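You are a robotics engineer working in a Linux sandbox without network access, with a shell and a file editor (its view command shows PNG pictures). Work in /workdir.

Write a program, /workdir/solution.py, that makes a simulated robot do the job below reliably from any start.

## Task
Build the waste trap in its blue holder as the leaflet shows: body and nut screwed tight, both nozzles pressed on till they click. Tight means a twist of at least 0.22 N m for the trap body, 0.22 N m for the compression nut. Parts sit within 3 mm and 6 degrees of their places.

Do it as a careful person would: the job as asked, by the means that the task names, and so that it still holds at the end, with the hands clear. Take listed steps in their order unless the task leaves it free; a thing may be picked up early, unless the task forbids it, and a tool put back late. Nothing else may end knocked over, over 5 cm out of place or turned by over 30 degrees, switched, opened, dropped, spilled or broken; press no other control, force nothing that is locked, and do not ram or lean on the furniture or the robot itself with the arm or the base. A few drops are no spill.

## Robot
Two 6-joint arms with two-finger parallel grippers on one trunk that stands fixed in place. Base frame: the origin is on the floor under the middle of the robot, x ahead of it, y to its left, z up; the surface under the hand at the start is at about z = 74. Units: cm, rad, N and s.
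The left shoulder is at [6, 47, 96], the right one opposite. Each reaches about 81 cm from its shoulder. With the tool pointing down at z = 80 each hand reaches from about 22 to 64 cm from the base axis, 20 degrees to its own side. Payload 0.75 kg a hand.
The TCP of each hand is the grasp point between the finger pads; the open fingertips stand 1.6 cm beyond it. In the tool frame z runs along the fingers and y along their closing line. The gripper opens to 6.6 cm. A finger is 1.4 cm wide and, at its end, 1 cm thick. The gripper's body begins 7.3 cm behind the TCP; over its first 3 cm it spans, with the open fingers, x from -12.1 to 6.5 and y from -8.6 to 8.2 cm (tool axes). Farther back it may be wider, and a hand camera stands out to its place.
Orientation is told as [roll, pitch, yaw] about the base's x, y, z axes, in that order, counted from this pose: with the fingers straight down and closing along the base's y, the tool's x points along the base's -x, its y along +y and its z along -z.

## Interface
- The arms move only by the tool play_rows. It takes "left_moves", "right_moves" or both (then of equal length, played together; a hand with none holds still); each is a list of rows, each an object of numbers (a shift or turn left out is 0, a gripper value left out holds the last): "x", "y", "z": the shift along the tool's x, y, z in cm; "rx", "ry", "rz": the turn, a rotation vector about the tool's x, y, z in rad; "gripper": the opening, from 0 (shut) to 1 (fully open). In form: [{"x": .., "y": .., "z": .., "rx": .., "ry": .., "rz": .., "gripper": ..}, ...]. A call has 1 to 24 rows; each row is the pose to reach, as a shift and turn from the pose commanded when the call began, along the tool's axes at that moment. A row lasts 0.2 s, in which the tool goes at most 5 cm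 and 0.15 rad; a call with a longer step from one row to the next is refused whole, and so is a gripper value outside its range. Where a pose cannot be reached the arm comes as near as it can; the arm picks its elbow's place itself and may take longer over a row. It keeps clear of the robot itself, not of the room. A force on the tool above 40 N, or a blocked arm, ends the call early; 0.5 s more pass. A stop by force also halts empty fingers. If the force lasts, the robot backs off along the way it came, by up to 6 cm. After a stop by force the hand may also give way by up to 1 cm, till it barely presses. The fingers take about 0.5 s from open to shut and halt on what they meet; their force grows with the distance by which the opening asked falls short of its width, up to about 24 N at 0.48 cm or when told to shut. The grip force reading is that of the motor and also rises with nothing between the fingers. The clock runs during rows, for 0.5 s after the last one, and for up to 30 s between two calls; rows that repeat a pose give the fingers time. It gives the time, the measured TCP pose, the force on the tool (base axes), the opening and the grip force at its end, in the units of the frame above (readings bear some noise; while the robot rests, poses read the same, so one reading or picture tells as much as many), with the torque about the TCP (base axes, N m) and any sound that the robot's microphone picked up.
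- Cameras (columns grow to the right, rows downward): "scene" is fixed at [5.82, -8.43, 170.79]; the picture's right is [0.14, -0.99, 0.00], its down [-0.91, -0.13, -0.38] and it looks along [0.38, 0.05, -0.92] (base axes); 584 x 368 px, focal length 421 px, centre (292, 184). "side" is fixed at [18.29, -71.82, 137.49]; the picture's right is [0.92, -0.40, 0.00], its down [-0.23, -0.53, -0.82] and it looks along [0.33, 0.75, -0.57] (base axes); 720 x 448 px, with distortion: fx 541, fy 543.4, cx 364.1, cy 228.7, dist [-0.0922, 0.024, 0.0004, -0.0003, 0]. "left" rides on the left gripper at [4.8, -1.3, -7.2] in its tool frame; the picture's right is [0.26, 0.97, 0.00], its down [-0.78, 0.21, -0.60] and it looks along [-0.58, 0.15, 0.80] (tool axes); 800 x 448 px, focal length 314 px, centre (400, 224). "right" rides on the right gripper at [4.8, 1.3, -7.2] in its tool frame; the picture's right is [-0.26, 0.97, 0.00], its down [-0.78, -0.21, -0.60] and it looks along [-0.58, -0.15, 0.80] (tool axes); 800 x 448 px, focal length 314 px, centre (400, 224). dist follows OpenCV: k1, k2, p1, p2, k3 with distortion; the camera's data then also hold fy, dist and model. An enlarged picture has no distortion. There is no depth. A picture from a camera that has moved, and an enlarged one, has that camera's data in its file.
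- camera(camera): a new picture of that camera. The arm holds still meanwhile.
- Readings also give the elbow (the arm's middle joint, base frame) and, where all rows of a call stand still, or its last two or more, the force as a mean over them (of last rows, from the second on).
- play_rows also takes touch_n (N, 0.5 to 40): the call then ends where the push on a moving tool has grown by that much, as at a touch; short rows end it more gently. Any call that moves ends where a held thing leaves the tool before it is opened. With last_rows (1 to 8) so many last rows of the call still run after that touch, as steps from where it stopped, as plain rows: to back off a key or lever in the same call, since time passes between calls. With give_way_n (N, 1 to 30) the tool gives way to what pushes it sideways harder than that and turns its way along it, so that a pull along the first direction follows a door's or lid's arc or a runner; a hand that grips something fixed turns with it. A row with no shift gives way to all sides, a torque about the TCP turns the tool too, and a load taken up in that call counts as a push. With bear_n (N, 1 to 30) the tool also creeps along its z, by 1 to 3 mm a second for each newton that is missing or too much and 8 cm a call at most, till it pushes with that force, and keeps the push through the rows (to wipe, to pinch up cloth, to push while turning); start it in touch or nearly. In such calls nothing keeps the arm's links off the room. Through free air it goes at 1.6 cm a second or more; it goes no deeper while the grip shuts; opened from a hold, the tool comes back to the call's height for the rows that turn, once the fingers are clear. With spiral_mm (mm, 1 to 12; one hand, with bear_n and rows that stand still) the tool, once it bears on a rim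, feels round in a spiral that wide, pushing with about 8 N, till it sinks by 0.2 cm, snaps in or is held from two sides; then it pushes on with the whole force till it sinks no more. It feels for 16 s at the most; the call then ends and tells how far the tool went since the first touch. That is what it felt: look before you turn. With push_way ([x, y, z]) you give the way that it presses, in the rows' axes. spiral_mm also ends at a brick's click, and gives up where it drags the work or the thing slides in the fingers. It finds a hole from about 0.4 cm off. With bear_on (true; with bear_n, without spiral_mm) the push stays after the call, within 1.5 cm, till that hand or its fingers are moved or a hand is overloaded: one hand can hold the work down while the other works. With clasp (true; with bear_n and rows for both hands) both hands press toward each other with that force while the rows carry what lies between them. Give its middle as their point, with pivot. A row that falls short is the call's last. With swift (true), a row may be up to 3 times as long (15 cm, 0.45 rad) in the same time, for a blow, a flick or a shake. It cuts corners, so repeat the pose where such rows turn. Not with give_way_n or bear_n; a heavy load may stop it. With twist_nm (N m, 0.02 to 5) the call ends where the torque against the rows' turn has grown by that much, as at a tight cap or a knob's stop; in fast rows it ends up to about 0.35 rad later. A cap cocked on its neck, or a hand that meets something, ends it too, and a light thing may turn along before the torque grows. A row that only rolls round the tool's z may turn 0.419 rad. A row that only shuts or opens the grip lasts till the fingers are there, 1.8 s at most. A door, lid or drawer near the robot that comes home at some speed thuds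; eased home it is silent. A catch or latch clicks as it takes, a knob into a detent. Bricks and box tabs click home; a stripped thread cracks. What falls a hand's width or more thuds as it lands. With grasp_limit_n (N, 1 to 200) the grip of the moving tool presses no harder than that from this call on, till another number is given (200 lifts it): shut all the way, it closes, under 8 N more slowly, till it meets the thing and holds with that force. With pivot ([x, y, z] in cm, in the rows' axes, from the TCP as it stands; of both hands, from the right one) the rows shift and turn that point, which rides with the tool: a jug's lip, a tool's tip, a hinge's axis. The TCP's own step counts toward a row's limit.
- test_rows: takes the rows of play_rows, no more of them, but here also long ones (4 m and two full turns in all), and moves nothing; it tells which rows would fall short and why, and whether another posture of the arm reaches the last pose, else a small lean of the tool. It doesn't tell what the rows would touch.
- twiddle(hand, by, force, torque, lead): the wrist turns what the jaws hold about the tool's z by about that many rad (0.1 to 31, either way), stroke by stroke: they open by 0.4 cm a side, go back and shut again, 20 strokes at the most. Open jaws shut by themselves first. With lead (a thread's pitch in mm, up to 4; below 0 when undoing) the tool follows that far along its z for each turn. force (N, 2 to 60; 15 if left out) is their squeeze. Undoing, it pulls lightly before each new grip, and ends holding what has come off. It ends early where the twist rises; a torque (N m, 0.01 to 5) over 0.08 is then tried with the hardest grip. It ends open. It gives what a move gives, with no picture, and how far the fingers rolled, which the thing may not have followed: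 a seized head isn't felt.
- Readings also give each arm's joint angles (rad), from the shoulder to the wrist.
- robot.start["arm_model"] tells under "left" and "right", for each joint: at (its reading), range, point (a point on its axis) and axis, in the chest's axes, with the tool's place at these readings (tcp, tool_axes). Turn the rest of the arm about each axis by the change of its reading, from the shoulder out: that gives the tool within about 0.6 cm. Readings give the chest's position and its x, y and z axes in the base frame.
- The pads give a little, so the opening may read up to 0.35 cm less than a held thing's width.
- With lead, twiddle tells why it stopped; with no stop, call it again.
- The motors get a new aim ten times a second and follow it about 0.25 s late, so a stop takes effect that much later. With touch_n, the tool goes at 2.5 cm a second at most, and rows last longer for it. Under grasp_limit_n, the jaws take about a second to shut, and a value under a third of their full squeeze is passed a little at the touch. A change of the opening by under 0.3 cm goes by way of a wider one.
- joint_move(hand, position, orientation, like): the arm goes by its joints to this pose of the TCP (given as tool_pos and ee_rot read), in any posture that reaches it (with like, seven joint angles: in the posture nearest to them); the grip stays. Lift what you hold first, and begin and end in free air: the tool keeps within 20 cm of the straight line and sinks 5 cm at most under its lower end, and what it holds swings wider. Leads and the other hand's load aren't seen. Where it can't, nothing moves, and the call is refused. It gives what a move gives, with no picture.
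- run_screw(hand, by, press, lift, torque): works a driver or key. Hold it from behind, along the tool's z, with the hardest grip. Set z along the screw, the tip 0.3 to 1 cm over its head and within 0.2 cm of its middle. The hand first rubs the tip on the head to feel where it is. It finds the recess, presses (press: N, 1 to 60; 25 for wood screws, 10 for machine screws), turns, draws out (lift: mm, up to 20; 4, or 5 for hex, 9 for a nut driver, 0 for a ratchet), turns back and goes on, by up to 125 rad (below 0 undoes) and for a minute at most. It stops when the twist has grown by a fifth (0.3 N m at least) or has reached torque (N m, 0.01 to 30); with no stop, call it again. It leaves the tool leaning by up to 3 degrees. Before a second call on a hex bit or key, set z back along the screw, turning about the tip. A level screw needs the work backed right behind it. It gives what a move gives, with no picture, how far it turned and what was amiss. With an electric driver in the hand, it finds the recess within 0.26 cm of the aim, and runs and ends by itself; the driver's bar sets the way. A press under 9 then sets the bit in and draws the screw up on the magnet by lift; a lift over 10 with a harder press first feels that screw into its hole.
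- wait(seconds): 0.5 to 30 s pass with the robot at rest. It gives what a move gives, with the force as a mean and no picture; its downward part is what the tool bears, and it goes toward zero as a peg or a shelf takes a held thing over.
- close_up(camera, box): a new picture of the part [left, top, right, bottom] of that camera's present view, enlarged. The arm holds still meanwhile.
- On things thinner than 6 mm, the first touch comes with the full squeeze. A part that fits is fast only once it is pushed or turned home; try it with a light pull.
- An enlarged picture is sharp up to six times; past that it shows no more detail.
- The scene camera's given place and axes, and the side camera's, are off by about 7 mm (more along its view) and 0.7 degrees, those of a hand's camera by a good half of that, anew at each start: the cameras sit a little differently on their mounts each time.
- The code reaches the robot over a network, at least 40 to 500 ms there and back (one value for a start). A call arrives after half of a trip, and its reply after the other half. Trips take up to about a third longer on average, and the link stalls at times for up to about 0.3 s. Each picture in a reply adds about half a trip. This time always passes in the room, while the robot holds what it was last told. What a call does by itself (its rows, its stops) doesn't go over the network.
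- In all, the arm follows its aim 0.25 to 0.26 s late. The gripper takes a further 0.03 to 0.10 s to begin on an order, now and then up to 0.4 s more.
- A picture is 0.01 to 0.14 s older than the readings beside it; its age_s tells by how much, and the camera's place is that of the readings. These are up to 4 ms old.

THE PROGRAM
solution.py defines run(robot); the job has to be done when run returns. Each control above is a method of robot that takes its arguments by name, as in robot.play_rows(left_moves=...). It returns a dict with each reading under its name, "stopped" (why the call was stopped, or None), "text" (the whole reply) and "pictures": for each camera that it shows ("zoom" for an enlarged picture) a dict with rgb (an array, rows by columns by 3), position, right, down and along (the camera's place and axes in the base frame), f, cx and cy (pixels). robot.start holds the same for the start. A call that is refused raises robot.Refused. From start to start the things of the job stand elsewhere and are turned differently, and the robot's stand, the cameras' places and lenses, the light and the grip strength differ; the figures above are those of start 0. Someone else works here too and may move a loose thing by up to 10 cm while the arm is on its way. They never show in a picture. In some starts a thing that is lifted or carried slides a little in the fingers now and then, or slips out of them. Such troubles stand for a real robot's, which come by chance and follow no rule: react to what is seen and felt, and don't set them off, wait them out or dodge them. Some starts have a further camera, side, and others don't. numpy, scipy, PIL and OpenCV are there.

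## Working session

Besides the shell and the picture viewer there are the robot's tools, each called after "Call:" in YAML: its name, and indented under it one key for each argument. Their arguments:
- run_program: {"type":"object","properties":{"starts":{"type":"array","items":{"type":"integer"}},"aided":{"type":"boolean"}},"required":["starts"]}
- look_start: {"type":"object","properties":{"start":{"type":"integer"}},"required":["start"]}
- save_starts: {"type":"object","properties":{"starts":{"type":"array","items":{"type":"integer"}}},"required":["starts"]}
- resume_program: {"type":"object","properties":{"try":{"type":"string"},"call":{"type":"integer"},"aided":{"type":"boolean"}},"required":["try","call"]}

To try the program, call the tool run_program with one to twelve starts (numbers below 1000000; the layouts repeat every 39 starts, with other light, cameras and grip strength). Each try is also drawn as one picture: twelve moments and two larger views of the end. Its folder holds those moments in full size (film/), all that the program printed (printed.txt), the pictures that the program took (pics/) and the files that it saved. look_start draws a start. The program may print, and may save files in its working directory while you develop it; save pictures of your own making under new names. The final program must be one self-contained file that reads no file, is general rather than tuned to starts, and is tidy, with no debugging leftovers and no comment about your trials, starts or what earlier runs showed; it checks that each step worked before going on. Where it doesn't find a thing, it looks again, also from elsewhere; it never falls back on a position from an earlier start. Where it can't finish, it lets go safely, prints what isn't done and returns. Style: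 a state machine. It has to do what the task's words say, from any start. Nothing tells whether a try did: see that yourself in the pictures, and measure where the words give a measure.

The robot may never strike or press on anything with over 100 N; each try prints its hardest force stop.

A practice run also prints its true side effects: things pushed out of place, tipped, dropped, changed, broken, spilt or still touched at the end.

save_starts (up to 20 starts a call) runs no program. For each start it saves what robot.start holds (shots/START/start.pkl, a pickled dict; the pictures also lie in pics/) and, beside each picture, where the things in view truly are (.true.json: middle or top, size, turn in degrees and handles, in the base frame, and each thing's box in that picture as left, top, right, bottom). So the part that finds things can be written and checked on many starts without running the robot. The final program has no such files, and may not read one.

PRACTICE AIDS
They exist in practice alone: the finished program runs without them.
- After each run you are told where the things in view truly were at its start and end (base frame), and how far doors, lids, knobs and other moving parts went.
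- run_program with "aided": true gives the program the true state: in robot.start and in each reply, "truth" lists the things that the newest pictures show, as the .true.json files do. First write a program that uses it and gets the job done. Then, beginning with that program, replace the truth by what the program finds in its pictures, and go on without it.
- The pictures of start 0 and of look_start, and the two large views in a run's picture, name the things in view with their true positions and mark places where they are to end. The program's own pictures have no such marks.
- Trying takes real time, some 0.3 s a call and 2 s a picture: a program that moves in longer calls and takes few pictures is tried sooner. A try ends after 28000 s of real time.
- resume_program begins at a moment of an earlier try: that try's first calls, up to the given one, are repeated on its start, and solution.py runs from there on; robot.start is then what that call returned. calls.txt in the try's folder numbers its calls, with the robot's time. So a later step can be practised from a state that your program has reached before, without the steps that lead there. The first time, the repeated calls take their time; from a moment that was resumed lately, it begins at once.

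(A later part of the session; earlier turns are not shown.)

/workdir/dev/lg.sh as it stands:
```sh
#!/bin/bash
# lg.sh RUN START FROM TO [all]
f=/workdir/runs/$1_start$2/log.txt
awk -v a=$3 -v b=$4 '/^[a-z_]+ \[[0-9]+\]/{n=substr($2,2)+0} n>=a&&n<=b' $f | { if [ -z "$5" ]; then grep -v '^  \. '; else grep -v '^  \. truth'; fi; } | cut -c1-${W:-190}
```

```bash
cd /workdir/dev; bash lg.sh 051 393 36 60 all; bash lg.sh 051 393 115 140 all; sed -n 260,507p pb_job.py
```

```text
check [39] t=89 bottom
  . look 40 r [-0.01 -0.03  0.02] [0.1 0.  0. ] 
  . pin bottom 0.59
  seated True bottom [0.05 0.07 1.2 ] lean 0.0 yaw -60 (seat 1.2)
choose [40] t=89 catcher
  plan right score -0.74 pitch 20 detour False from [45.9   5.74 76.47] lean 0 catcher to [41.02 -8.63 77.3 ] lean 0 cpu 0.6
fetch [40] t=89 catcher
  . look 42 r [ 0.01 -0.05 -0.02] [0.  0.  0.1] 
  . pin catcher 0.48
  . look 44 r [ 0.02  0.01 -0.04] [-0.  0. -0.] 
  . pin catcher 0.46
>> Setback: the fingers don't get round the catcher
recover [49] t=108 catcher
search [52] t=112 catcher
  ? truly [([46.5, 5.5, 76.5], 0)]
choose [59] t=119 catcher
  plan left score -0.84 pitch 20 detour False from [45.94  5.79 76.44] lean 0 catcher to [41.02 -8.63 77.3 ] lean 0 cpu 0.6
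fetch [59] t=119 catcher
  . look 61 l [ 0.16 -0.17  0.07] [-0.2  0.   0.2] 
  . pin catcher 0.46
  . look 63 l [0.02 0.   0.  ] [-0.1 -0.   0. ] 
  . pin catcher 0.43
  . grip 1.15 of 1.3 [ 0.09 -0.03  4.66]
  . look 68 l [ 0.01  0.02 -0.01] [ 0.1 -0.1 -0. ] catcher[ 0.12 -0.04  0.07] [ 0.  -0.4 -0. ]
  . pin catcher 0.38
check [117] t=233 seal
  . look 118 l [-0.04 -0.01 -0.  ] [0.  0.1 0. ] 
  . pin seal 0.68
  seated True seal [0.01 0.   4.07] lean 0.2 yaw -30 (seat 4.0)
choose [118] t=233 body
  plan right score -0.94 pitch 29 detour False from [34.97 12.53 77.85] lean 0 body to [41.06 -8.73 80.48] lean 0 cpu 5.2
fetch [118] t=233 body
  . look 123 r [-0.01 -0.03  0.03] [ 0.1 -0.  -0. ] 
  . pin body 0.58
  . look 125 r [-0.01  0.   -0.02] [-0. -0.  0.] 
  . pin body 0.54
>> Setback: the fingers don't get round the body
recover [130] t=265 body
search [133] t=269 body
  ? truly [([35.6, 12.1, 77.9], 0)]
choose [140] t=276 body
  plan left score -0.98 pitch 29 detour False from [35.02 12.48 77.85] lean 0 body to [41.06 -8.73 80.48] lean 0 cpu 4.3
fetch [140] t=276 body
  . look 142 l [-0.08 -0.03  0.03] [ 0.4 -0.4 -0.2] 
  . pin body 0.60
  . look 144 l [-0.    0.02  0.02] [ 0. -0. -0.] 
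  . pin body 0.57
  . grip 4.31 of 4.4 [-0.1  -0.02  6.85]
  . look 148 l [-0.    0.01 -0.02] [-0. -0.  0.] 
  . pin body 0.49
        """Finds the things with the scene camera, and ties both hands to them."""
        room = self.room
        for arm in self.arms:
            arm.home = parkings(arm, room.scene.T[:3, 3])[self.setbacks // 4 % 2]
            arm.sweep(arm.home)
        room.holder, room.things = None, []
        view = room.overview()
        room.revise(view)
        for arm in self.arms:
            side = np.sign(arm.linkage.shoulder[1])
            aside = side * (24 - 4 * (self.setbacks % 3)) - room.holder.T[1, 3] / 2
            arm.sweep(arm.joints(self.lookout(arm, aside)))
        room.calibrate(view)
        return self.choose

    def lookout(self, arm, aside):
        point = self.room.holder.T[:3, 3] + (-12, aside, 28)
        return pose(point, hand_axes(arm.linkage.bearing(point), 0.33))

    def search(self):
        """Looks over the bench anew; for a part that is still missing, also with the hands' cameras."""
        room = self.room
        self.travel(self.arms[0])
        room.revise(room.overview())
        for aside in (20, 4, -4, -20):
            if not room.loose(self.step.name):
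                arm = self.arms[aside < 0]
                self.travel(arm, self.lookout(arm, aside))
                room.search(room.look(arm), self.step.name)
        if not room.loose(self.step.name):
            raise Trouble(f"the {self.step.name} is nowhere to be seen")
        return self.choose

    def choose(self):
        """Decides what to take next, and how. A pipe that can't be squared is left as it is."""
        if not self.steps or self.setbacks >= PATIENCE:
            return self.finish
        if not (things := self.room.loose(self.step.name)):
            return self.search
        if self.step is PIPE and self.squared and self.setbacks > 3 and self.entered(things[0]):
            self.part, self.squared = things[0], SQUARINGS
            return self.advance
        for thing in things:
            unknown = thing.name in self.room.tumbled and not thing.sure and not self.entered(thing)
            if unknown and self.face(thing) and not self.sight(0.8, 0.1, 0.05, 0.1):
                return self.rethink
            if thing.name == "bottom" and lean(thing.T) < 0.3 and self.face(thing):
                self.study(thing)
        self.plan()
        return self.fetch

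    def fetch(self):
        """Comes down on the part, looking twice on the way, and lifts it unless it is well inside its seat."""
        arm, part, hold = self.arm, self.part, self.way.hold
        others, back = self.room.obstacles(part), away(part.T @ hold.T)
        planned, turn = pick_ease(arm, part, hold, others), 0.02 if part.name == "bottom" else 0.1
        if ease(arm, shifted(part.T @ hold.T, 5 * back), OPEN, others, 0 * UP) < -1.0:
            arm.stay(hold.wide)
        self.travel(arm, shifted(part.T @ hold.T, 5 * back))
        if not self.sight(0.5, 0.05, 0.05, turn) or pick_ease(arm, part, hold, others) < planned - 0.7:
            return self.rethink
        arm.move(shifted(part.T @ hold.T, (self.over_tips(part.T @ hold.T) + 1) * back), 1.0, opening=hold.wide)
        if not self.sight(0.2, 0.03, 0.03, turn / 2):
            return self.rethink
        if self.step is not PIPE and self.entered(part) and self.home():
            self.withdraw()
            return self.advance
        arm.move(part.T @ hold.T, 0.5)
        arm.settle(part.T @ hold.T, PINCH, 0.12, 0.12, 4)
        if np.linalg.norm(arm.miss(part.T @ hold.T, PINCH)) > 0.5:
            raise Trouble(f"the fingers don't get round the {part.name}")
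        self.grip(hold.width)
        if self.entered(part) and self.height() < self.step.entry - 0.25:
            arm.move(self.aim(self.height()), 0.3, touching=True)
            return self.insert
        arm.move(shifted(arm.tool.T, 2.8 * UP), 0.7)
        self.feel()
        return self.set_down if self.way.detour else self.hover

    def rethink(self):
        """Plans anew, since the part isn't quite as it was thought to be."""
        self.setbacks += 0.5
        return self.choose

    def set_down(self):
        """Puts the part on a free spot of the table."""
        arm, part = self.arm, self.part
        self.detours += 1
        self.travel(arm, shifted(self.way.goal, 3 * UP) @ inverse(part.local))
        self.feel()
        arm.move(shifted(self.way.goal, 0.6 * UP) @ inverse(part.local), 0.7)
        for depth in (0.15, 0.3, 0.45, 0.6):
            arm.move(shifted(self.way.goal, -depth * UP) @ inverse(part.local), 0.25, touching=True)
            if part.T[2, 3] < self.way.goal[2, 3] + 0.08:
                break
        self.let_go()
        self.withdraw()
        part.local, part.sure = settled(part.name, part.T), lean(part.T) < 0.15
        self.sight(0.3, 0.05, 0.03, 0.1)
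        return self.choose

    def hover(self):
        """Brings the part over its seat, and measures both in one picture."""
        arm, entry, self.turned = self.arm, self.step.entry, 0.0
        self.travel(arm, self.aim(entry + 2.0))
        self.feel(True)
        arm.move(self.aim(entry + 1.1), 0.6)
        self.feel(True)
        arm.settle(self.aim(entry + 1.0), self.part.local[:3, 3], 0.08, 0.4, 3)
        return self.insert

    def insert(self):
        """Works the part down to its rest stroke by stroke, with a growing wobble where it sticks."""
        arm, step, stalls = self.arm, self.step, 0
        arm.clicked, arm.trim = False, np.zeros(6)
        while (height := self.height()) > step.rest + 0.12 and not (step.fastening == "click" and arm.clicked):
            if stalls == (2 if height < min(step.rest + 0.35, step.caught) else 5):
                return self.stuck
            if height < step.caught:
                depth = min(step.stride, height - step.rest + 0.35) + 0.25 * stalls
            else:
                depth = 0.5 + 0.1 * stalls
            arm.stroke(self.aim(height - depth), stalls)
            stalls = stalls + 1 if self.height() > height - 0.1 else 0
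        return self.press if step.fastening == "click" else self.release

    def stuck(self):
        """Looks at a part that goes no deeper. From a rim it is lifted, and now and then gripped anew."""
        self.feel(True)
        on_rim = self.height() > self.step.entry - 0.2 and np.linalg.norm(self.seating(self.part)[:2, 3]) > 0.2
        if self.height() < self.step.caught and not on_rim:
            return self.press if self.step.fastening == "click" else self.release
        self.lift()
        self.setback(f"the {self.part.name} doesn't go in")
        return self.hover if self.setbacks % 3 < 2 and self.setbacks < PATIENCE else self.recover

    def press(self):
        """Presses harder and harder till the part clicks."""
        for depth in np.arange(0.7, 3.0, 0.3):
            if not self.arm.clicked:
                self.arm.stroke(self.aim(self.height() - depth))
        return self.release

    def release(self):
        """Lets go of the part on its seat."""
        self.let_go(self.base)
        self.withdraw()
        self.fastened = self.fastened or self.step.fastening == "click" and self.arm.clicked
        return self.check

    def check(self):
        """Looks whether the part sits as it should. If not, it is taken in hand again."""
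        step, part = self.step, self.part
        height = step.seat if self.fastened else np.clip(part.local[2, 3], step.seat, step.entry)
        part.local = pose((step.aside, 0, height), rot_z(heading(part.local)))
        part.doubt(0.1, 0.3, 0.02, 0.1)
        if self.regard(True) < SEEN and not self.fastened:
            self.room.things.remove(part)
            self.room.tumbled.add(part.name)
            raise Trouble(f"the {part.name} isn't at its place")
        if not self.home():
            self.fastened = False
            self.setback(f"the {part.name} isn't home yet")
            return self.choose
        return self.advance

    def advance(self):
        """Goes on from a part that is in. A pipe that the work has turned is squared before the next step."""
        self.part.hang(self.base)
        if self.needs_screwing():
            return self.screw
        self.part.built = True
        self.steps.pop(0)
        self.setbacks, self.detours, self.fastened = 0, 0, False
        for arm in self.arms:
            arm.shunned.clear()
        for pipe in self.room.named("pipe"):
            askew = abs(self.skew(PIPE, pipe)) > (0.12 if self.steps[1:] else 0.035)
            if askew and pipe.built and self.squared < SQUARINGS:
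                pipe.built, self.squared = False, self.squared + 1
                self.steps.insert(0, PIPE)
        return self.choose

    def screw(self):
        """Turns the part down its thread stroke by stroke, slowly near the end, till it is tight.

        A part that resists before the thread's end is eased back and tried anew."""
        step, part = self.step, self.part
        arm = self.arm = self.nearest_arm(part.middle)
        wrench = Wrench(arm, part)
        self.travel(arm, wrench.place(0.0, CLEAR))
        for _ in range(int(2 * THREAD_ANGLE / wrench.stroke)):
            part.doubt(0.05, 0.15, 0.01, 0.2)
            self.room.look(arm, part)
            left = (self.height() - step.seat) / THREAD_PITCH * 2 * np.pi
            arm.settle(wrench.place(0.0, 0.15), (0, 0, 0), 0.1, 0.2, 4)
            self.grip(GRIPS[part.name][0])
            tight = wrench.pull(max(min(left, THREAD_ANGLE - self.turned) - 1.5, left - 4))
            if tight and self.turned + wrench.done < THREAD_ANGLE - 0.6 and self.setbacks < 3:
                wrench.wind(-wrench.done, 0.05, 1.0)
                raise Trouble(f"the {part.name} binds on its thread")
            self.fastened, self.turned = tight, self.turned + wrench.done
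            if tight:
                return self.release
            self.let_go(self.base)
            arm.stay(OPEN)
            part.local = pose(UP * part.local[2, 3], rot_z(heading(part.local)))
            wrench.swing_back()
        raise Trouble(f"the {part.name} doesn't get tight")

    def recover(self):
        """Frees the hand after a setback."""
        arm, room = self.arm, self.room
        if arm is None:
            return self.survey if self.setbacks < PATIENCE else self.report
        if arm.held and arm.opening < 0.5 * arm.held_width:
            arm.held.hang(None)
            arm.held.sure = False
            if not self.entered(arm.held):
                room.things.remove(arm.held)
                room.tumbled.add(arm.held.name)
            arm.held = None
        if arm.held and self.entered(arm.held) and self.height() < self.step.caught:
            return self.release
        if arm.held:
            self.lift()
            part, hold = arm.held, self.way.hold
            back = Transfer(HOPELESS, part, arm, hold, self.way.ends[0] @ inverse(hold.T), True)
            planner = Planner(self.arms, room.holder, part, room.obstacles(part), [(0.0, arm, hold)])
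            self.way = best_of(planner.stagings(arm.linkage.shoulder) + [back])
            return self.set_down
        arm.stay(min(arm.opening + 1.5, OPEN))
        arm.move(shifted(arm.tool.T, 4 * away(arm.tool.T)), 0.8)
        arm.stay(OPEN)
        return self.search if self.steps and self.setbacks < PATIENCE else self.finish

    def finish(self):
        self.travel(self.arms[0])
        return self.report

    def report(self):
        print("Not done: " + ", ".join(step.name for step in self.steps) if self.steps else "The trap is built.")


def run(robot):
    job = Job(robot)
    job.run(job.survey)
```

```bash
cd /workdir; cp dev/bak/k/solution.py solution.py; cmp solution.py dev/bak/k/solution.py && echo restored; grep -c "DEV ONLY" solution.py
```

```text
restored
0
```

Call:
run_program:
  starts: [395,396,397,398,399,400,401,402,403,404,405,406]

```text
start 395: the program ran to its end; ended at 1087 s after 478 calls; force stops 0; side effects: none; picture: runs/052_start395/film.png
truly, at the start (base frame, cm): trap bottom middle [37.9, 14.0, 76.8], turned -82.0 degrees; crumb catcher middle [45.0, 4.1, 76.5], turned 100.0 degrees; large seal middle [52.8, 13.4, 75.8], turned -90.0 degrees; cone washer middle [59.8, -7.7, 74.4], turned -97.0 degrees; inlet pipe middle [52.8, -14.1, 80.5], turned -90.0 degrees; check valve middle [44.7, -6.5, 75.4], turned -83.0 degrees; check valve middle [30.9, -22.3, 75.4], turned 28.0 degrees; inlet washer middle [41.7, -17.5, 74.6], turned -83.0 degrees; trap body middle [45.2, 25.4, 77.9], turned -129.0 degrees; compression nut middle [33.0, -15.4, 75.1], turned 43.0 degrees; hose nozzle middle [54.2, -25.2, 76.2], turned 160.0 degrees; hose nozzle middle [27.7, -4.5, 76.2], turned 23.0 degrees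; cloth rail middle [34.9, -37.7, 74.7], turned -90.0 degrees; caddy frame middle [50.5, -41.0, 77.0], turned -93.0 degrees; white jet middle [28.7, 34.4, 74.6], turned -90.0 degrees; parts board middle [52.8, -1.6, 75.5], turned -90.0 degrees
truly, at the end (base frame, cm): trap bottom middle [36.5, 1.0, 78.0], turned -91.0 degrees; crumb catcher middle [36.6, 1.0, 79.8], turned 83.0 degrees; large seal middle [36.6, 1.1, 79.5], turned -110.0 degrees; cone washer middle [36.6, 1.1, 87.6], turned -53.0 degrees; inlet pipe middle [36.5, 1.1, 89.5], turned -91.0 degrees; check valve middle [36.5, -3.7, 93.1], turned -115.0 degrees; check valve middle [36.6, 5.9, 93.1], turned 115.0 degrees; inlet washer middle [36.6, 1.1, 95.1], turned -67.0 degrees; trap body middle [36.3, -0.5, 83.6], turned -100.0 degrees; compression nut middle [36.5, 1.0, 87.3], turned -72.0 degrees; hose nozzle middle [36.4, -3.7, 94.5], turned -170.0 degrees; hose nozzle middle [36.6, 5.9, 94.5], turned 116.0 degrees; orange jet middle [28.7, 43.8, 74.8], turned -90.0 degrees; orange jet middle [28.7, 48.5, 74.8], turned -90.0 degrees; white jet middle [28.7, 39.1, 74.6], turned -90.0 degrees; drain valve middle [35.0, 47.0, 75.1], turned -90.0 degrees
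The trap is built.

start 396: the program ran to its end; ended at 1073 s after 495 calls; force stops 0; side effects: none; picture: runs/052_start396/film.png
truly, at the start (base frame, cm): trap bottom middle [33.0, -7.6, 76.8], turned -95.0 degrees; crumb catcher middle [55.5, 31.4, 76.5], turned 87.0 degrees; large seal middle [59.2, 23.3, 75.8], turned -93.0 degrees; cone washer middle [63.3, 15.8, 75.0], turned -104.0 degrees; inlet pipe middle [60.6, -1.9, 80.5], turned -146.0 degrees; check valve middle [39.1, -6.1, 75.4], turned -152.0 degrees; check valve middle [56.5, -16.3, 75.4], turned -9.0 degrees; inlet washer middle [45.7, 18.4, 74.6], turned -102.0 degrees; trap body middle [35.9, 19.8, 77.9], turned 22.0 degrees; compression nut middle [47.8, -9.2, 75.1], turned -149.0 degrees; hose nozzle middle [40.5, -17.1, 76.2], turned -161.0 degrees; hose nozzle middle [31.5, 7.3, 76.2], turned 176.0 degrees; cloth rail middle [39.9, -32.7, 74.7], turned -90.0 degrees; caddy frame middle [55.5, -36.0, 77.0], turned -93.0 degrees; white jet middle [33.7, 39.4, 74.6], turned -90.0 degrees; hub nut middle [40.0, 40.0, 74.9], turned -90.0 degrees
truly, at the end (base frame, cm): trap bottom middle [41.5, 6.0, 78.0], turned -90.0 degrees; crumb catcher middle [41.6, 6.1, 79.8], turned 59.0 degrees; large seal middle [41.5, 6.0, 79.5], turned -139.0 degrees; cone washer middle [41.6, 6.1, 87.6], turned -151.0 degrees; inlet pipe middle [41.5, 6.1, 89.5], turned -90.0 degrees; check valve middle [41.5, 10.8, 93.1], turned 151.0 degrees; check valve middle [41.5, 1.2, 93.1], turned 23.0 degrees; inlet washer middle [41.5, 6.1, 95.1], turned -118.0 degrees; trap body middle [41.5, 4.5, 83.6], turned -90.0 degrees; compression nut middle [41.5, 6.0, 87.3], turned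 39.0 degrees; hose nozzle middle [41.5, 1.3, 94.5], turned -127.0 degrees; hose nozzle middle [41.5, 10.8, 94.6], turned -178.0 degrees; orange jet middle [33.7, 48.8, 74.8], turned -90.0 degrees; orange jet middle [33.7, 53.5, 74.8], turned -90.0 degrees; pump cover middle [40.0, 46.3, 74.8], turned -90.0 degrees; hub nut middle [40.0, 40.0, 74.9], turned -90.0 degrees
The trap is built.

start 397: the program ran to its end; ended at 1124 s after 507 calls; force stops 0; side effects: none; picture: runs/052_start397/film.png
truly, at the start (base frame, cm): trap bottom middle [42.5, 33.9, 76.8], turned -157.0 degrees; crumb catcher middle [50.8, 35.2, 76.5], turned -143.0 degrees; large seal middle [63.7, 32.2, 75.8], turned -86.0 degrees; cone washer middle [61.9, 16.9, 75.2], turned 36.0 degrees; inlet pipe middle [58.2, -6.2, 79.7], turned -176.0 degrees; check valve middle [36.0, -15.1, 75.4], turned -123.0 degrees; check valve middle [41.5, -15.4, 75.4], turned -3.0 degrees; inlet washer middle [54.4, 1.2, 74.6], turned -172.0 degrees; trap body middle [53.8, 22.4, 77.9], turned -99.0 degrees; compression nut middle [41.3, -3.0, 75.1], turned 15.0 degrees; hose nozzle middle [52.7, -13.9, 76.2], turned 159.0 degrees; hose nozzle middle [35.4, 17.9, 76.2], turned -129.0 degrees; cloth rail middle [44.9, -27.7, 74.7], turned -90.0 degrees; white jet middle [38.7, 44.4, 74.6], turned -90.0 degrees; hub nut middle [45.0, 45.0, 74.9], turned -90.0 degrees; white jet middle [38.7, 49.1, 74.6], turned -90.0 degrees
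truly, at the end (base frame, cm): trap bottom middle [46.5, 11.1, 78.0], turned 150.0 degrees; crumb catcher middle [46.5, 11.1, 79.8], turned -171.0 degrees; large seal middle [46.5, 11.1, 79.5], turned -117.0 degrees; cone washer middle [46.5, 11.1, 87.6], turned 20.0 degrees; inlet pipe middle [46.5, 11.1, 89.5], turned -90.0 degrees; check valve middle [46.5, 15.9, 93.1], turned -104.0 degrees; check valve middle [46.4, 6.3, 93.1], turned 114.0 degrees; inlet washer middle [46.5, 11.1, 95.1], turned -125.0 degrees; trap body middle [46.5, 9.5, 83.6], turned -89.0 degrees; compression nut middle [46.5, 11.1, 87.3], turned -145.0 degrees; hose nozzle middle [46.5, 6.3, 94.5], turned -97.0 degrees; hose nozzle middle [46.5, 15.9, 94.5], turned -113.0 degrees; white jet middle [38.7, 44.4, 74.6], turned -90.0 degrees; white jet middle [38.7, 49.1, 74.6], turned -90.0 degrees; orange jet middle [38.7, 53.8, 74.8], turned -90.0 degrees; orange jet middle [38.7, 58.5, 74.8], turned -90.0 degrees
The trap is built.

start 398: the program ran to its end; ended at 1130 s after 528 calls; force stops 0; side effects: none; picture: runs/052_start398/film.png
truly, at the start (base frame, cm): trap bottom middle [48.0, 10.8, 76.8], turned -110.0 degrees; crumb catcher middle [33.2, 23.4, 76.5], turned 121.0 degrees; large seal middle [59.1, 10.0, 75.8], turned -91.0 degrees; cone washer middle [49.5, 2.5, 74.4], turned -41.0 degrees; inlet pipe middle [58.5, -10.2, 80.5], turned -106.0 degrees; check valve middle [34.2, -15.3, 75.4], turned 84.0 degrees; check valve middle [33.7, -0.8, 75.4], turned -140.0 degrees; inlet washer middle [46.0, -16.5, 74.6], turned 78.0 degrees; trap body middle [43.9, 21.2, 77.9], turned -113.0 degrees; compression nut middle [35.1, 7.3, 75.1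], turned -92.0 degrees; hose nozzle middle [31.7, -10.2, 76.2], turned -103.0 degrees; hose nozzle middle [45.0, -29.4, 76.2], turned 143.0 degrees; bearing washer middle [48.0, 30.8, 75.7], turned -90.0 degrees; hub nut middle [40.0, 30.0, 74.9], turned -90.0 degrees; pump cover middle [40.0, 36.3, 74.8], turned -90.0 degrees; white jet middle [33.7, 29.4, 74.6], turned -90.0 degrees
truly, at the end (base frame, cm): trap bottom middle [41.5, -4.0, 78.0], turned -150.0 degrees; crumb catcher middle [41.5, -4.0, 79.8], turned 120.0 degrees; large seal middle [41.5, -4.0, 79.5], turned -122.0 degrees; cone washer middle [41.5, -4.0, 87.5], turned 51.0 degrees; inlet pipe middle [41.5, -4.0, 89.5], turned -91.0 degrees; check valve middle [41.6, 0.8, 93.1], turned 137.0 degrees; check valve middle [41.4, -8.7, 93.1], turned -148.0 degrees; inlet washer middle [41.5, -4.0, 95.1], turned 60.0 degrees; trap body middle [41.5, -5.5, 83.6], turned -90.0 degrees; compression nut middle [41.5, -4.0, 87.3], turned 46.0 degrees; hose nozzle middle [41.4, -8.7, 94.5], turned -18.0 degrees; hose nozzle middle [41.5, 0.7, 94.6], turned -173.0 degrees; orange jet middle [33.7, 38.8, 74.8], turned -90.0 degrees; white jet middle [33.7, 34.1, 74.6], turned -90.0 degrees; drain valve middle [40.0, 42.0, 75.1], turned -90.0 degrees; pump cover middle [40.0, 36.3, 74.8], turned -90.0 degrees
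Setback: the fingers haven't got the cone as they should
The trap is built.

start 399: the program ran to its end; ended at 1044 s after 469 calls; force stops 0; side effects: none; picture: runs/052_start399/film.png
truly, at the start (base frame, cm): trap bottom middle [36.2, 21.3, 76.8], turned -161.0 degrees; crumb catcher middle [49.0, 34.2, 76.5], turned 162.0 degrees; large seal middle [56.7, 21.6, 75.8], turned -87.0 degrees; cone washer middle [42.5, -6.3, 74.4], turned 16.0 degrees; inlet pipe middle [55.1, -11.0, 80.5], turned -161.0 degrees; check valve middle [33.3, -11.9, 75.4], turned 131.0 degrees; check valve middle [38.5, -13.4, 75.4], turned -99.0 degrees; inlet washer middle [52.9, 4.2, 75.0], turned -33.0 degrees; trap body middle [45.8, 23.9, 77.9], turned -72.0 degrees; compression nut middle [32.3, 9.3, 75.1], turned 178.0 degrees; hose nozzle middle [65.4, 15.2, 76.2], turned -171.0 degrees; hose nozzle middle [33.9, -3.8, 76.2], turned 112.0 degrees; cloth rail middle [39.9, -32.7, 74.7], turned -90.0 degrees; white jet middle [33.7, 39.4, 74.6], turned -90.0 degrees
truly, at the end (base frame, cm): trap bottom middle [41.5, 6.0, 78.0], turned -150.0 degrees; crumb catcher middle [41.5, 6.0, 79.8], turned 132.0 degrees; large seal middle [41.5, 6.0, 79.5], turned -120.0 degrees; cone washer middle [41.5, 6.0, 87.5], turned 33.0 degrees; inlet pipe middle [41.5, 6.0, 89.5], turned -91.0 degrees; check valve middle [41.7, 10.8, 93.1], turned 134.0 degrees; check valve middle [41.4, 1.3, 93.1], turned -90.0 degrees; inlet washer middle [41.5, 6.0, 95.1], turned -33.0 degrees; trap body middle [41.5, 4.5, 83.6], turned -90.0 degrees; compression nut middle [41.5, 6.0, 87.3], turned 6.0 degrees; hose nozzle middle [41.4, 1.3, 94.6], turned 159.0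 degrees; hose nozzle middle [41.6, 10.8, 94.5], turned 158.0 degrees; white jet middle [33.7, 44.1, 74.6], turned -90.0 degrees; orange jet middle [33.7, 48.8, 74.8], turned -90.0 degrees; white jet middle [33.7, 39.4, 74.6], turned -90.0 degrees; orange jet middle [33.7, 53.5, 74.8], turned -90.0 degrees
The trap is built.

start 400: the program ran to its end; ended at 1248 s after 527 calls; force stops 0; side effects: none; picture: runs/052_start400/film.png
truly, at the start (base frame, cm): trap bottom middle [40.6, 20.9, 76.8], turned -101.0 degrees; crumb catcher middle [31.9, 18.4, 76.5], turned 143.0 degrees; large seal middle [58.5, 21.0, 75.8], turned -90.0 degrees; cone washer middle [60.8, 11.8, 75.2], turned 59.0 degrees; inlet pipe middle [57.5, -3.3, 80.5], turned -32.0 degrees; check valve middle [49.8, 5.6, 75.4], turned -70.0 degrees; check valve middle [33.8, -17.9, 75.4], turned -66.0 degrees; inlet washer middle [42.2, -5.3, 74.6], turned -147.0 degrees; trap body middle [51.9, 32.1, 77.9], turned -97.0 degrees; compression nut middle [31.9, -3.7, 75.1], turned 124.0 degrees; hose nozzle middle [40.1, -18.7, 76.2], turned 68.0 degrees; hose nozzle middle [44.0, -13.1, 76.2], turned -165.0 degrees; cloth rail middle [39.9, -32.7, 74.7], turned -90.0 degrees; white jet middle [33.7, 39.4, 74.6], turned -90.0 degrees
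truly, at the end (base frame, cm): trap bottom middle [41.5, 6.1, 78.0], turned -90.0 degrees; crumb catcher middle [41.5, 6.1, 79.8], turned 144.0 degrees; large seal middle [41.5, 6.0, 79.5], turned -106.0 degrees; cone washer middle [41.5, 6.1, 87.5], turned 40.0 degrees; inlet pipe middle [41.5, 6.1, 89.5], turned -90.0 degrees; check valve middle [41.5, 1.3, 93.1], turned 109.0 degrees; check valve middle [41.5, 10.9, 93.1], turned -67.0 degrees; inlet washer middle [41.5, 6.1, 95.1], turned -116.0 degrees; trap body middle [41.4, 4.5, 83.6], turned -91.0 degrees; compression nut middle [41.5, 6.1, 87.3], turned -7.0 degrees; hose nozzle middle [41.5, 1.3, 94.5], turned 49.0 degrees; hose nozzle middle [41.4, 10.8, 94.6], turned 136.0 degrees; white jet middle [33.7, 44.1, 74.6], turned -90.0 degrees; orange jet middle [33.7, 48.8, 74.8], turned -90.0 degrees; white jet middle [33.7, 39.4, 74.6], turned -90.0 degrees; orange jet middle [33.7, 53.5, 74.8], turned -90.0 degrees
The trap is built.

start 401: the program ran to its end; ended at 1269 s after 575 calls; force stops 0; side effects: none; picture: runs/052_start401/film.png
truly, at the start (base frame, cm): trap bottom middle [55.9, 22.9, 76.8], turned -1.0 degrees; crumb catcher middle [37.6, 17.3, 76.5], turned 11.0 degrees; large seal middle [57.9, 10.5, 75.8], turned -89.0 degrees; cone washer middle [49.1, 2.7, 74.4], turned -69.0 degrees; inlet pipe middle [58.7, -28.2, 76.2], turned 1.0 degrees; check valve middle [33.1, -8.4, 75.4], turned 146.0 degrees; check valve middle [34.5, -25.5, 75.4], turned -169.0 degrees; inlet washer middle [30.2, 5.3, 74.6], turned 71.0 degrees; trap body middle [47.9, 12.7, 77.9], turned 90.0 degrees; compression nut middle [38.2, 9.8, 75.1], turned 70.0 degrees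; hose nozzle middle [41.0, -21.9, 76.2], turned -58.0 degrees; hose nozzle middle [33.2, -20.7, 76.2], turned -95.0 degrees; hub nut middle [40.0, 30.0, 74.9], turned -90.0 degrees; white jet middle [33.7, 29.4, 74.6], turned -90.0 degrees; bearing washer middle [48.0, 30.8, 75.7], turned -90.0 degrees; white jet middle [33.7, 34.1, 74.6], turned -90.0 degrees
truly, at the end (base frame, cm): trap bottom middle [41.5, -3.9, 78.0], turned -30.0 degrees; crumb catcher middle [41.5, -3.9, 79.8], turned 12.0 degrees; large seal middle [41.6, -3.9, 79.5], turned -76.0 degrees; cone washer middle [41.6, -4.0, 87.6], turned -137.0 degrees; inlet pipe middle [41.5, -3.9, 89.5], turned 90.0 degrees; check valve middle [41.5, -8.6, 93.1], turned 33.0 degrees; check valve middle [41.5, 0.9, 93.1], turned -107.0 degrees; inlet washer middle [41.6, -3.9, 95.1], turned 55.0 degrees; trap body middle [41.6, -5.5, 83.6], turned -89.0 degrees; compression nut middle [41.5, -3.9, 87.3], turned -131.0 degrees; hose nozzle middle [41.5, 0.8, 94.6], turned -76.0 degrees; hose nozzle middle [41.5, -8.7, 94.5], turned -86.0 degrees; orange jet middle [33.7, 43.5, 74.8], turned -90.0 degrees; orange jet middle [33.7, 38.8, 74.8], turned -90.0 degrees; white jet middle [33.7, 34.1, 74.6], turned -90.0 degrees; drain valve middle [40.0, 42.0, 75.1], turned -90.0 degrees
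Setback: the cone doesn't go in
Setback: the cone doesn't go in
The trap is built.

start 402: the program ran to its end; ended at 975 s after 462 calls; force stops 0; side effects: none; picture: runs/052_start402/film.png
truly, at the start (base frame, cm): trap bottom middle [41.5, 20.8, 76.8], turned -30.0 degrees; crumb catcher middle [35.5, 31.0, 76.5], turned 42.0 degrees; large seal middle [60.3, 23.4, 75.8], turned -91.0 degrees; cone washer middle [64.6, 9.4, 75.0], turned -117.0 degrees; inlet pipe middle [60.7, -15.2, 79.7], turned -5.0 degrees; check valve middle [30.7, 4.2, 75.4], turned -130.0 degrees; check valve middle [47.3, -10.2, 75.4], turned 144.0 degrees; inlet washer middle [63.2, -4.9, 75.4], turned 168.0 degrees; trap body middle [51.3, 13.4, 77.9], turned -88.0 degrees; compression nut middle [33.0, -5.3, 75.1], turned -108.0 degrees; hose nozzle middle [51.9, 1.7, 76.2], turned -43.0 degrees; hose nozzle middle [33.3, -12.4, 76.2], turned -155.0 degrees; white jet middle [33.7, 39.4, 74.6], turned -90.0 degrees; hub nut middle [40.0, 40.0, 74.9], turned -90.0 degrees; white jet middle [33.7, 44.1, 74.6], turned -90.0 degrees; bearing washer middle [48.0, 40.8, 75.7], turned -90.0 degrees
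truly, at the end (base frame, cm): trap bottom middle [41.5, 6.0, 78.0], turned -30.0 degrees; crumb catcher middle [41.6, 6.1, 79.8], turned 28.0 degrees; large seal middle [41.6, 6.1, 79.5], turned -121.0 degrees; cone washer middle [41.5, 6.0, 87.6], turned -59.0 degrees; inlet pipe middle [41.6, 6.1, 89.5], turned 90.0 degrees; check valve middle [41.5, 10.9, 93.1], turned -141.0 degrees; check valve middle [41.6, 1.3, 93.1], turned 158.0 degrees; inlet washer middle [41.5, 6.0, 95.1], turned -117.0 degrees; trap body middle [41.5, 4.5, 83.6], turned -89.0 degrees; compression nut middle [41.5, 6.0, 87.3], turned 112.0 degrees; hose nozzle middle [41.6, 1.3, 94.5], turned -54.0 degrees; hose nozzle middle [41.5, 10.9, 94.5], turned -148.0 degrees; white jet middle [33.7, 44.1, 74.6], turned -90.0 degrees; orange jet middle [33.7, 48.8, 74.8], turned -90.0 degrees; white jet middle [33.7, 39.4, 74.6], turned -90.0 degrees; orange jet middle [33.7, 53.5, 74.8], turned -90.0 degrees
The trap is built.

start 403: the program ran to its end; ended at 1090 s after 524 calls; force stops 0; side effects: none; picture: runs/052_start403/film.png
truly, at the start (base frame, cm): trap bottom middle [44.9, 37.8, 76.8], turned -85.0 degrees; crumb catcher middle [32.3, 23.9, 76.5], turned 101.0 degrees; large seal middle [53.5, 26.0, 75.8], turned -90.0 degrees; cone washer middle [59.7, 15.4, 74.4], turned 74.0 degrees; inlet pipe middle [50.0, -5.7, 80.5], turned -80.0 degrees; check valve middle [43.4, -6.9, 75.4], turned -103.0 degrees; check valve middle [29.3, -8.0, 75.4], turned -145.0 degrees; inlet washer middle [42.3, 23.0, 74.6], turned 124.0 degrees; trap body middle [32.6, 36.5, 77.9], turned 72.0 degrees; compression nut middle [28.7, -0.1, 75.1], turned -145.0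 degrees; hose nozzle middle [41.3, 0.4, 76.2], turned 104.0 degrees; hose nozzle middle [37.0, -5.3, 76.2], turned -75.0 degrees; hub nut middle [35.0, 45.0, 74.9], turned -90.0 degrees; white jet middle [28.7, 44.4, 74.6], turned -90.0 degrees; bearing washer middle [43.0, 45.8, 75.7], turned -90.0 degrees; white jet middle [28.7, 49.1, 74.6], turned -90.0 degrees
truly, at the end (base frame, cm): trap bottom middle [36.5, 11.0, 78.0], turned -90.0 degrees; crumb catcher middle [36.6, 11.0, 79.8], turned 103.0 degrees; large seal middle [36.6, 11.0, 79.5], turned -121.0 degrees; cone washer middle [36.5, 11.0, 87.5], turned 27.0 degrees; inlet pipe middle [36.5, 11.0, 89.5], turned -89.0 degrees; check valve middle [36.5, 6.2, 93.1], turned -91.0 degrees; check valve middle [36.4, 15.8, 93.1], turned -97.0 degrees; inlet washer middle [36.5, 11.0, 95.1], turned 91.0 degrees; trap body middle [36.5, 9.4, 83.6], turned -91.0 degrees; compression nut middle [36.5, 11.0, 87.3], turned -19.0 degrees; hose nozzle middle [36.6, 6.2, 94.5], turned 84.0 degrees; hose nozzle middle [36.4, 15.7, 94.5], turned -61.0 degrees; white jet middle [28.7, 44.4, 74.6], turned -90.0 degrees; white jet middle [28.7, 49.1, 74.6], turned -90.0 degrees; drip dish middle [33.5, -50.5, 75.8], turned -90.0 degrees; orange jet middle [28.7, 53.8, 74.8], turned -90.0 degrees
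Setback: the pipe isn't home yet
The trap is built.

start 404: the program ran to its end; ended at 1016 s after 476 calls; force stops 0; side effects: none; picture: runs/052_start404/film.png
truly, at the start (base frame, cm): trap bottom middle [51.1, -5.0, 76.8], turned -46.0 degrees; crumb catcher middle [61.5, 42.4, 76.5], turned 79.0 degrees; large seal middle [63.3, 23.7, 75.8], turned -90.0 degrees; cone washer middle [65.6, -11.0, 75.0], turned 36.0 degrees; inlet pipe middle [57.1, 3.5, 79.7], turned 6.0 degrees; check valve middle [36.6, 17.0, 75.4], turned 41.0 degrees; check valve middle [37.7, 13.2, 75.4], turned 122.0 degrees; inlet washer middle [41.9, 28.2, 74.6], turned -160.0 degrees; trap body middle [52.4, 35.9, 77.9], turned 104.0 degrees; compression nut middle [40.4, -11.9, 75.1], turned -79.0 degrees; hose nozzle middle [55.3, -15.7, 76.2], turned 14.0 degrees; hose nozzle middle [37.0, 3.1, 76.2], turned 145.0 degrees; cloth rail middle [44.9, -27.7, 74.7], turned -90.0 degrees; white jet middle [38.7, 44.4, 74.6], turned -90.0 degrees; parts board middle [63.3, 8.7, 75.5], turned -90.0 degrees; hub nut middle [45.0, 45.0, 74.9], turned -90.0 degrees
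truly, at the end (base frame, cm): trap bottom middle [46.5, 11.0, 78.0], turned -150.0 degrees; crumb catcher middle [46.6, 11.1, 79.8], turned 34.0 degrees; large seal middle [46.5, 11.0, 79.5], turned -121.0 degrees; cone washer middle [46.5, 11.0, 87.6], turned 105.0 degrees; inlet pipe middle [46.5, 11.1, 89.5], turned 90.0 degrees; check valve middle [46.5, 15.9, 93.1], turned 58.0 degrees; check valve middle [46.5, 6.3, 93.1], turned 117.0 degrees; inlet washer middle [46.5, 11.1, 95.1], turned -175.0 degrees; trap body middle [46.5, 9.5, 83.6], turned -91.0 degrees; compression nut middle [46.5, 11.0, 87.3], turned 125.0 degrees; hose nozzle middle [46.5, 6.3, 94.5], turned -3.0 degrees; hose nozzle middle [46.5, 15.8, 94.5], turned -163.0 degrees; white jet middle [38.7, 44.4, 74.6], turned -90.0 degrees; white jet middle [38.7, 49.1, 74.6], turned -90.0 degrees; orange jet middle [38.7, 53.8, 74.8], turned -90.0 degrees; orange jet middle [38.7, 58.5, 74.8], turned -90.0 degrees
The trap is built.

start 405: the program ran to its end; ended at 1130 s after 483 calls; force stops 0; side effects: none; picture: runs/052_start405/film.png
truly, at the start (base frame, cm): trap bottom middle [30.9, 14.1, 76.8], turned 128.0 degrees; crumb catcher middle [27.4, -2.4, 76.5], turned -18.0 degrees; large seal middle [53.5, 16.0, 75.8], turned -90.0 degrees; cone washer middle [52.7, 27.9, 74.4], turned 125.0 degrees; inlet pipe middle [42.0, -14.7, 75.9], turned -72.0 degrees; check valve middle [57.3, -20.7, 75.4], turned 59.0 degrees; check valve middle [46.0, -17.6, 75.4], turned -162.0 degrees; inlet washer middle [44.9, 5.7, 74.6], turned 59.0 degrees; trap body middle [42.1, 18.9, 77.9], turned -79.0 degrees; compression nut middle [28.7, -12.1, 75.1], turned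 -96.0 degrees; hose nozzle middle [34.2, -11.9, 76.2], turned -107.0 degrees; hose nozzle middle [45.6, -22.6, 76.2], turned 134.0 degrees; hub nut middle [35.0, 35.0, 74.9], turned -90.0 degrees; bearing washer middle [43.0, 35.8, 75.7], turned -90.0 degrees; white jet middle [28.7, 34.4, 74.6], turned -90.0 degrees; parts board middle [53.5, 1.0, 75.5], turned -90.0 degrees
truly, at the end (base frame, cm): trap bottom middle [36.5, 1.1, 78.0], turned 150.0 degrees; crumb catcher middle [36.5, 1.1, 79.8], turned -7.0 degrees; large seal middle [36.6, 1.1, 79.5], turned -126.0 degrees; cone washer middle [36.5, 1.1, 87.6], turned 110.0 degrees; inlet pipe middle [36.5, 1.1, 89.5], turned 91.0 degrees; check valve middle [36.4, 5.9, 93.1], turned 105.0 degrees; check valve middle [36.6, -3.7, 93.1], turned -153.0 degrees; inlet washer middle [36.5, 1.1, 95.1], turned -16.0 degrees; trap body middle [36.5, -0.5, 83.6], turned -90.0 degrees; compression nut middle [36.5, 1.1, 87.3], turned 108.0 degrees; hose nozzle middle [36.6, -3.7, 94.5], turned -79.0 degrees; hose nozzle middle [36.4, 5.8, 94.6], turned -165.0 degrees; orange jet middle [28.7, 43.8, 74.8], turned -90.0 degrees; orange jet middle [28.7, 48.5, 74.8], turned -90.0 degrees; white jet middle [28.7, 39.1, 74.6], turned -90.0 degrees; drain valve middle [35.0, 47.0, 75.1], turned -90.0 degrees
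The trap is built.

start 406: the program ran to its end; ended at 1384 s after 532 calls; force stops 0; side effects: none; picture: runs/052_start406/film.png
truly, at the start (base frame, cm): trap bottom middle [38.2, 16.8, 76.8], turned 179.0 degrees; crumb catcher middle [39.5, 25.9, 76.5], turned 20.0 degrees; large seal middle [59.0, 11.8, 75.8], turned -84.0 degrees; cone washer middle [34.1, 2.2, 74.4], turned 35.0 degrees; inlet pipe middle [57.9, -8.4, 80.5], turned 5.0 degrees; check valve middle [31.6, 11.5, 75.4], turned -2.0 degrees; check valve middle [49.6, -19.5, 75.4], turned -44.0 degrees; inlet washer middle [48.6, 27.0, 74.6], turned 45.0 degrees; trap body middle [49.3, 17.0, 77.9], turned -100.0 degrees; compression nut middle [42.9, -8.7, 75.1], turned 146.0 degrees; hose nozzle middle [51.0, 7.2, 76.2], turned -145.0 degrees; hose nozzle middle [30.7, -13.3, 76.2], turned -140.0 degrees; cloth rail middle [39.9, -37.7, 74.7], turned -90.0 degrees; parts board middle [60.5, -3.2, 75.5], turned -84.0 degrees; white jet middle [33.7, 34.4, 74.6], turned -90.0 degrees; caddy frame middle [55.5, -41.0, 77.0], turned -93.0 degrees
truly, at the end (base frame, cm): trap bottom middle [41.5, 1.0, 78.0], turned 150.0 degrees; crumb catcher middle [41.4, 1.1, 79.8], turned 6.0 degrees; large seal middle [41.4, 1.0, 79.5], turned -128.0 degrees; cone washer middle [41.5, 1.1, 87.5], turned -8.0 degrees; inlet pipe middle [41.5, 1.1, 89.5], turned 88.0 degrees; check valve middle [41.6, 5.8, 93.1], turned 6.0 degrees; check valve middle [41.3, -3.7, 93.1], turned -19.0 degrees; inlet washer middle [41.5, 1.1, 95.1], turned 17.0 degrees; trap body middle [41.5, -0.5, 83.6], turned -91.0 degrees; compression nut middle [41.5, 1.0, 87.3], turned -43.0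 degrees; hose nozzle middle [41.3, -3.6, 94.6], turned -26.0 degrees; hose nozzle middle [41.6, 5.9, 94.5], turned -130.0 degrees; orange jet middle [33.7, 43.8, 74.8], turned -90.0 degrees; orange jet middle [33.7, 48.5, 74.8], turned -90.0 degrees; white jet middle [33.7, 39.1, 74.6], turned -90.0 degrees; white jet middle [33.7, 34.4, 74.6], turned -90.0 degrees
The trap is built.
```

```bash
cd /workdir; cat dev/pa_wrench.py; cat dev/p3_steps.py; ls runs/052_start395/pics/*.png | xargs -n1 basename | tr '\n' ' '
```

```text
# ---------------------------------------------------------------- screwing

# The hand's pitch and the angle of its strokes, the handiest first.
SWINGS = ((0.0, 5.4), (0.3, 2.1), (0.5, 2.1))
# The rise that takes the fingertips over a part's top, and the torque that counts as tight.
CLEAR, TIGHT = 2.4, 0.38


class Wrench:
    """A hand that screws a part down in strokes. Angles count clockwise from a stroke's beginning.

    Where it reaches the part upright, its last joint alone turns. Farther out it leans back and swings round it."""

    def __init__(self, arm, part):
        self.arm, self.part, self.bearing = arm, part, arm.linkage.bearing(part.middle)
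        self.roll = -arm.linkage.sense * np.eye(6)[5]
        for self.pitch, self.stroke in SWINGS:
            if (q := arm.joints(self.place(0.0, CLEAR))) is not None and arm.linkage.allows(q, 0.1):
                return
        raise Trouble("the thread is out of reach")

    @property
    def done(self):
        return wrap(self.bearing - heading(self.arm.tool.T @ pose(R=DOWN))) + self.stroke / 2

    def turned(self, T, angle):
        """The tool pose T turned about the part."""
        if not self.pitch and (q := self.arm.joints(T)) is not None:
            return self.arm.true(q + angle * self.roll)
        axis = pose(carry(self.part.T, UP * GRIPS[self.part.name][1]))
        return axis @ pose(R=rot_z(-angle)) @ inverse(axis) @ T

    def place(self, angle, rise=0.0):
        """The tool pose at that angle of a stroke, raised by so much."""
        hold = Hold(self.part.name, self.bearing - heading(self.part.T), self.pitch)
        T = self.part.T @ hold.T @ pose(PINCH * [1, 0, 0])
        return self.turned(shifted(T, rise * away(T)), angle - self.stroke / 2)

    def follow(self, poses, **options):
        path = [self.arm.joints(T) for T in poses]
        if any(q is None for q in path):
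            raise Trouble("the thread is out of reach")
        return self.arm.play(path, **options)

    def swing_back(self):
        """Takes the open hand over the part to the stroke's beginning."""
        self.arm.move(self.place(self.done, CLEAR), 0.6)
        self.follow(self.place(angle, CLEAR) for angle in np.linspace(self.done, 0, int(self.done / 0.1) + 2)[1:])

    def wind(self, angle, rate, twist_nm):
        """Turns the gripped part under a light push along its thread. Tells whether the twist rose by so much."""
        arm, feed = self.arm, THREAD_PITCH / (2 * np.pi)
        poses = [shifted(self.turned(arm.tool.T, turn), -UP * (0.3 + feed * turn))
                 for turn in np.linspace(0, angle, int(abs(angle) / rate) + 2)[1:]]
        return not self.follow(poses, touching=True, twist_nm=twist_nm)

    def tighten(self):
        """Adds torque in small steps of the last joint, and tells whether it has come up to tight.

        A leaning hand first swings on against the stop, since its last joint also feels the part bend."""
        arm = self.arm
        if self.pitch and not self.wind(min(0.25, self.stroke + 0.1 - self.done), 0.011, TIGHT - 0.08):
            return False
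        for _ in range(8):
            if arm.torque < TIGHT:
                arm.command([arm.q + arm.lead + 0.018 * self.roll] * 2)
        return arm.torque >= TIGHT

    def pull(self, brisk):
        """Makes one stroke, slowly beyond the angle brisk. Tells whether the part has come tight."""
        for _ in range(20):
            if (left := self.stroke - self.done) < 0.2:
                return False
            angle, rate = (brisk - self.done, self.stroke / 45) if brisk - self.done > 0.5 else (0.8, 0.035)
            rose = self.wind(min(angle, left), rate, 0.12) or not self.pitch and self.arm.torque > 0.2
            if rose and self.tighten():
                return True
        raise Trouble(f"the {self.part.name} doesn't turn")


# ---------------------------------------------------------------- what the leaflet shows

TURNS = np.arange(24) * np.pi / 12
THREAD_PITCH, THREAD_ANGLE = 0.31, 15.865
ACROSS = -np.pi / 2


class Step:
    """A part's place on its base, by the heights of its foot there.

    It meets the base at entry and may be let go below caught. The hand takes it down to rest, and it ends
    at seat. It may go in at any of the yaws, which are counted from the holder."""

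    def __init__(self, name, base, heights, aside=0.0, yaws=TURNS, stride=0.6, fastening=None):
        self.name, self.base, self.aside, self.yaws = name, base, aside, yaws
        self.entry, self.caught, self.rest, self.seat = heights
        self.stride, self.fastening = stride, fastening


PIPE = Step("pipe", "body", (8.55, 7.0, 4.0, 4.0), yaws=(ACROSS, -ACROSS), stride=1.0)
STEPS = (
    Step("bottom", "holder", (2.82, 2.4, 1.2, 1.2), yaws=TURNS[::4], stride=0.8),
    Step("catcher", "bottom", (5.6, 5.2, 2.1, 2.1), stride=0.9),
    Step("seal", "bottom", (5.6, 5.2, 4.0, 4.0)),
    Step("body", "bottom", (5.6, 5.48, 5.28, 4.5), yaws=(ACROSS + THREAD_ANGLE,), fastening="thread"),
    Step("cone", "body", (7.8, 7.95, 7.6, 7.42)),
    Step("nut", "body", (8.25, 7.6, 7.32, 6.47), fastening="thread"),
    PIPE,
    Step("valve", "pipe", (9.5, 9.2, 8.0, 8.0), aside=4.8),
    Step("valve", "pipe", (9.5, 9.2, 8.0, 8.0), aside=-4.8),
    Step("nozzle", "pipe", (10.8, 9.25, 9.0, 8.55), aside=4.8, fastening="click"),
    Step("nozzle", "pipe", (10.8, 9.25, 9.0, 8.55), aside=-4.8, fastening="click"),
    Step("washer", "pipe", (11.5, 11.38, 11.0, 10.77)),
)
# How high above its rest each part comes in from the side.
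LIFT = {step.name: step.entry + 2.0 - step.rest for step in STEPS}


000_left.png 000_right.png 000_scene.png 000_side.png 004_scene.png 005_zoom.png 006_zoom.png 007_zoom.png 008_zoom.png 009_zoom.png 010_zoom.png 014_left.png 015_right.png 020_left.png 023_left.png 026_left.png 034_left.png 037_left.png 039_left.png 053_left.png 056_left.png 058_left.png 066_left.png 068_left.png 071_left.png 088_left.png 091_left.png 093_left.png 100_left.png 103_left.png 105_left.png 122_left.png 127_left.png 129_left.png 135_left.png 138_left.png 146_left.png 149_left.png 151_left.png 155_left.png 159_left.png 161_left.png 177_left.png 180_left.png 194_left.png 211_left.png 230_left.png 235_right.png 237_right.png 246_right.png 248_right.png 255_right.png 258_right.png 260_right.png 266_right.png 269_right.png 271_right.png 281_right.png 283_right.png 285_right.png 291_right.png 294_right.png 296_right.png 306_right.png 309_left.png 323_left.png 337_left.png 356_left.png 360_right.png 363_right.png 369_right.png 372_right.png 374_right.png 388_right.png 390_right.png 392_right.png 397_right.png 400_right.png 402_right.png 414_right.png 416_right.png 418_right.png 423_right.png 425_right.png 427_right.png 438_right.png 441_left.png 443_left.png 447_left.png 450_left.png 453_left.png 470_left.png 473_right.png 475_right.png 484_right.png 487_right.png 489_right.png 505_right.png 508_right.png 510_right.png 516_right.png 519_right.png 521_right.png 530_right.png 
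```

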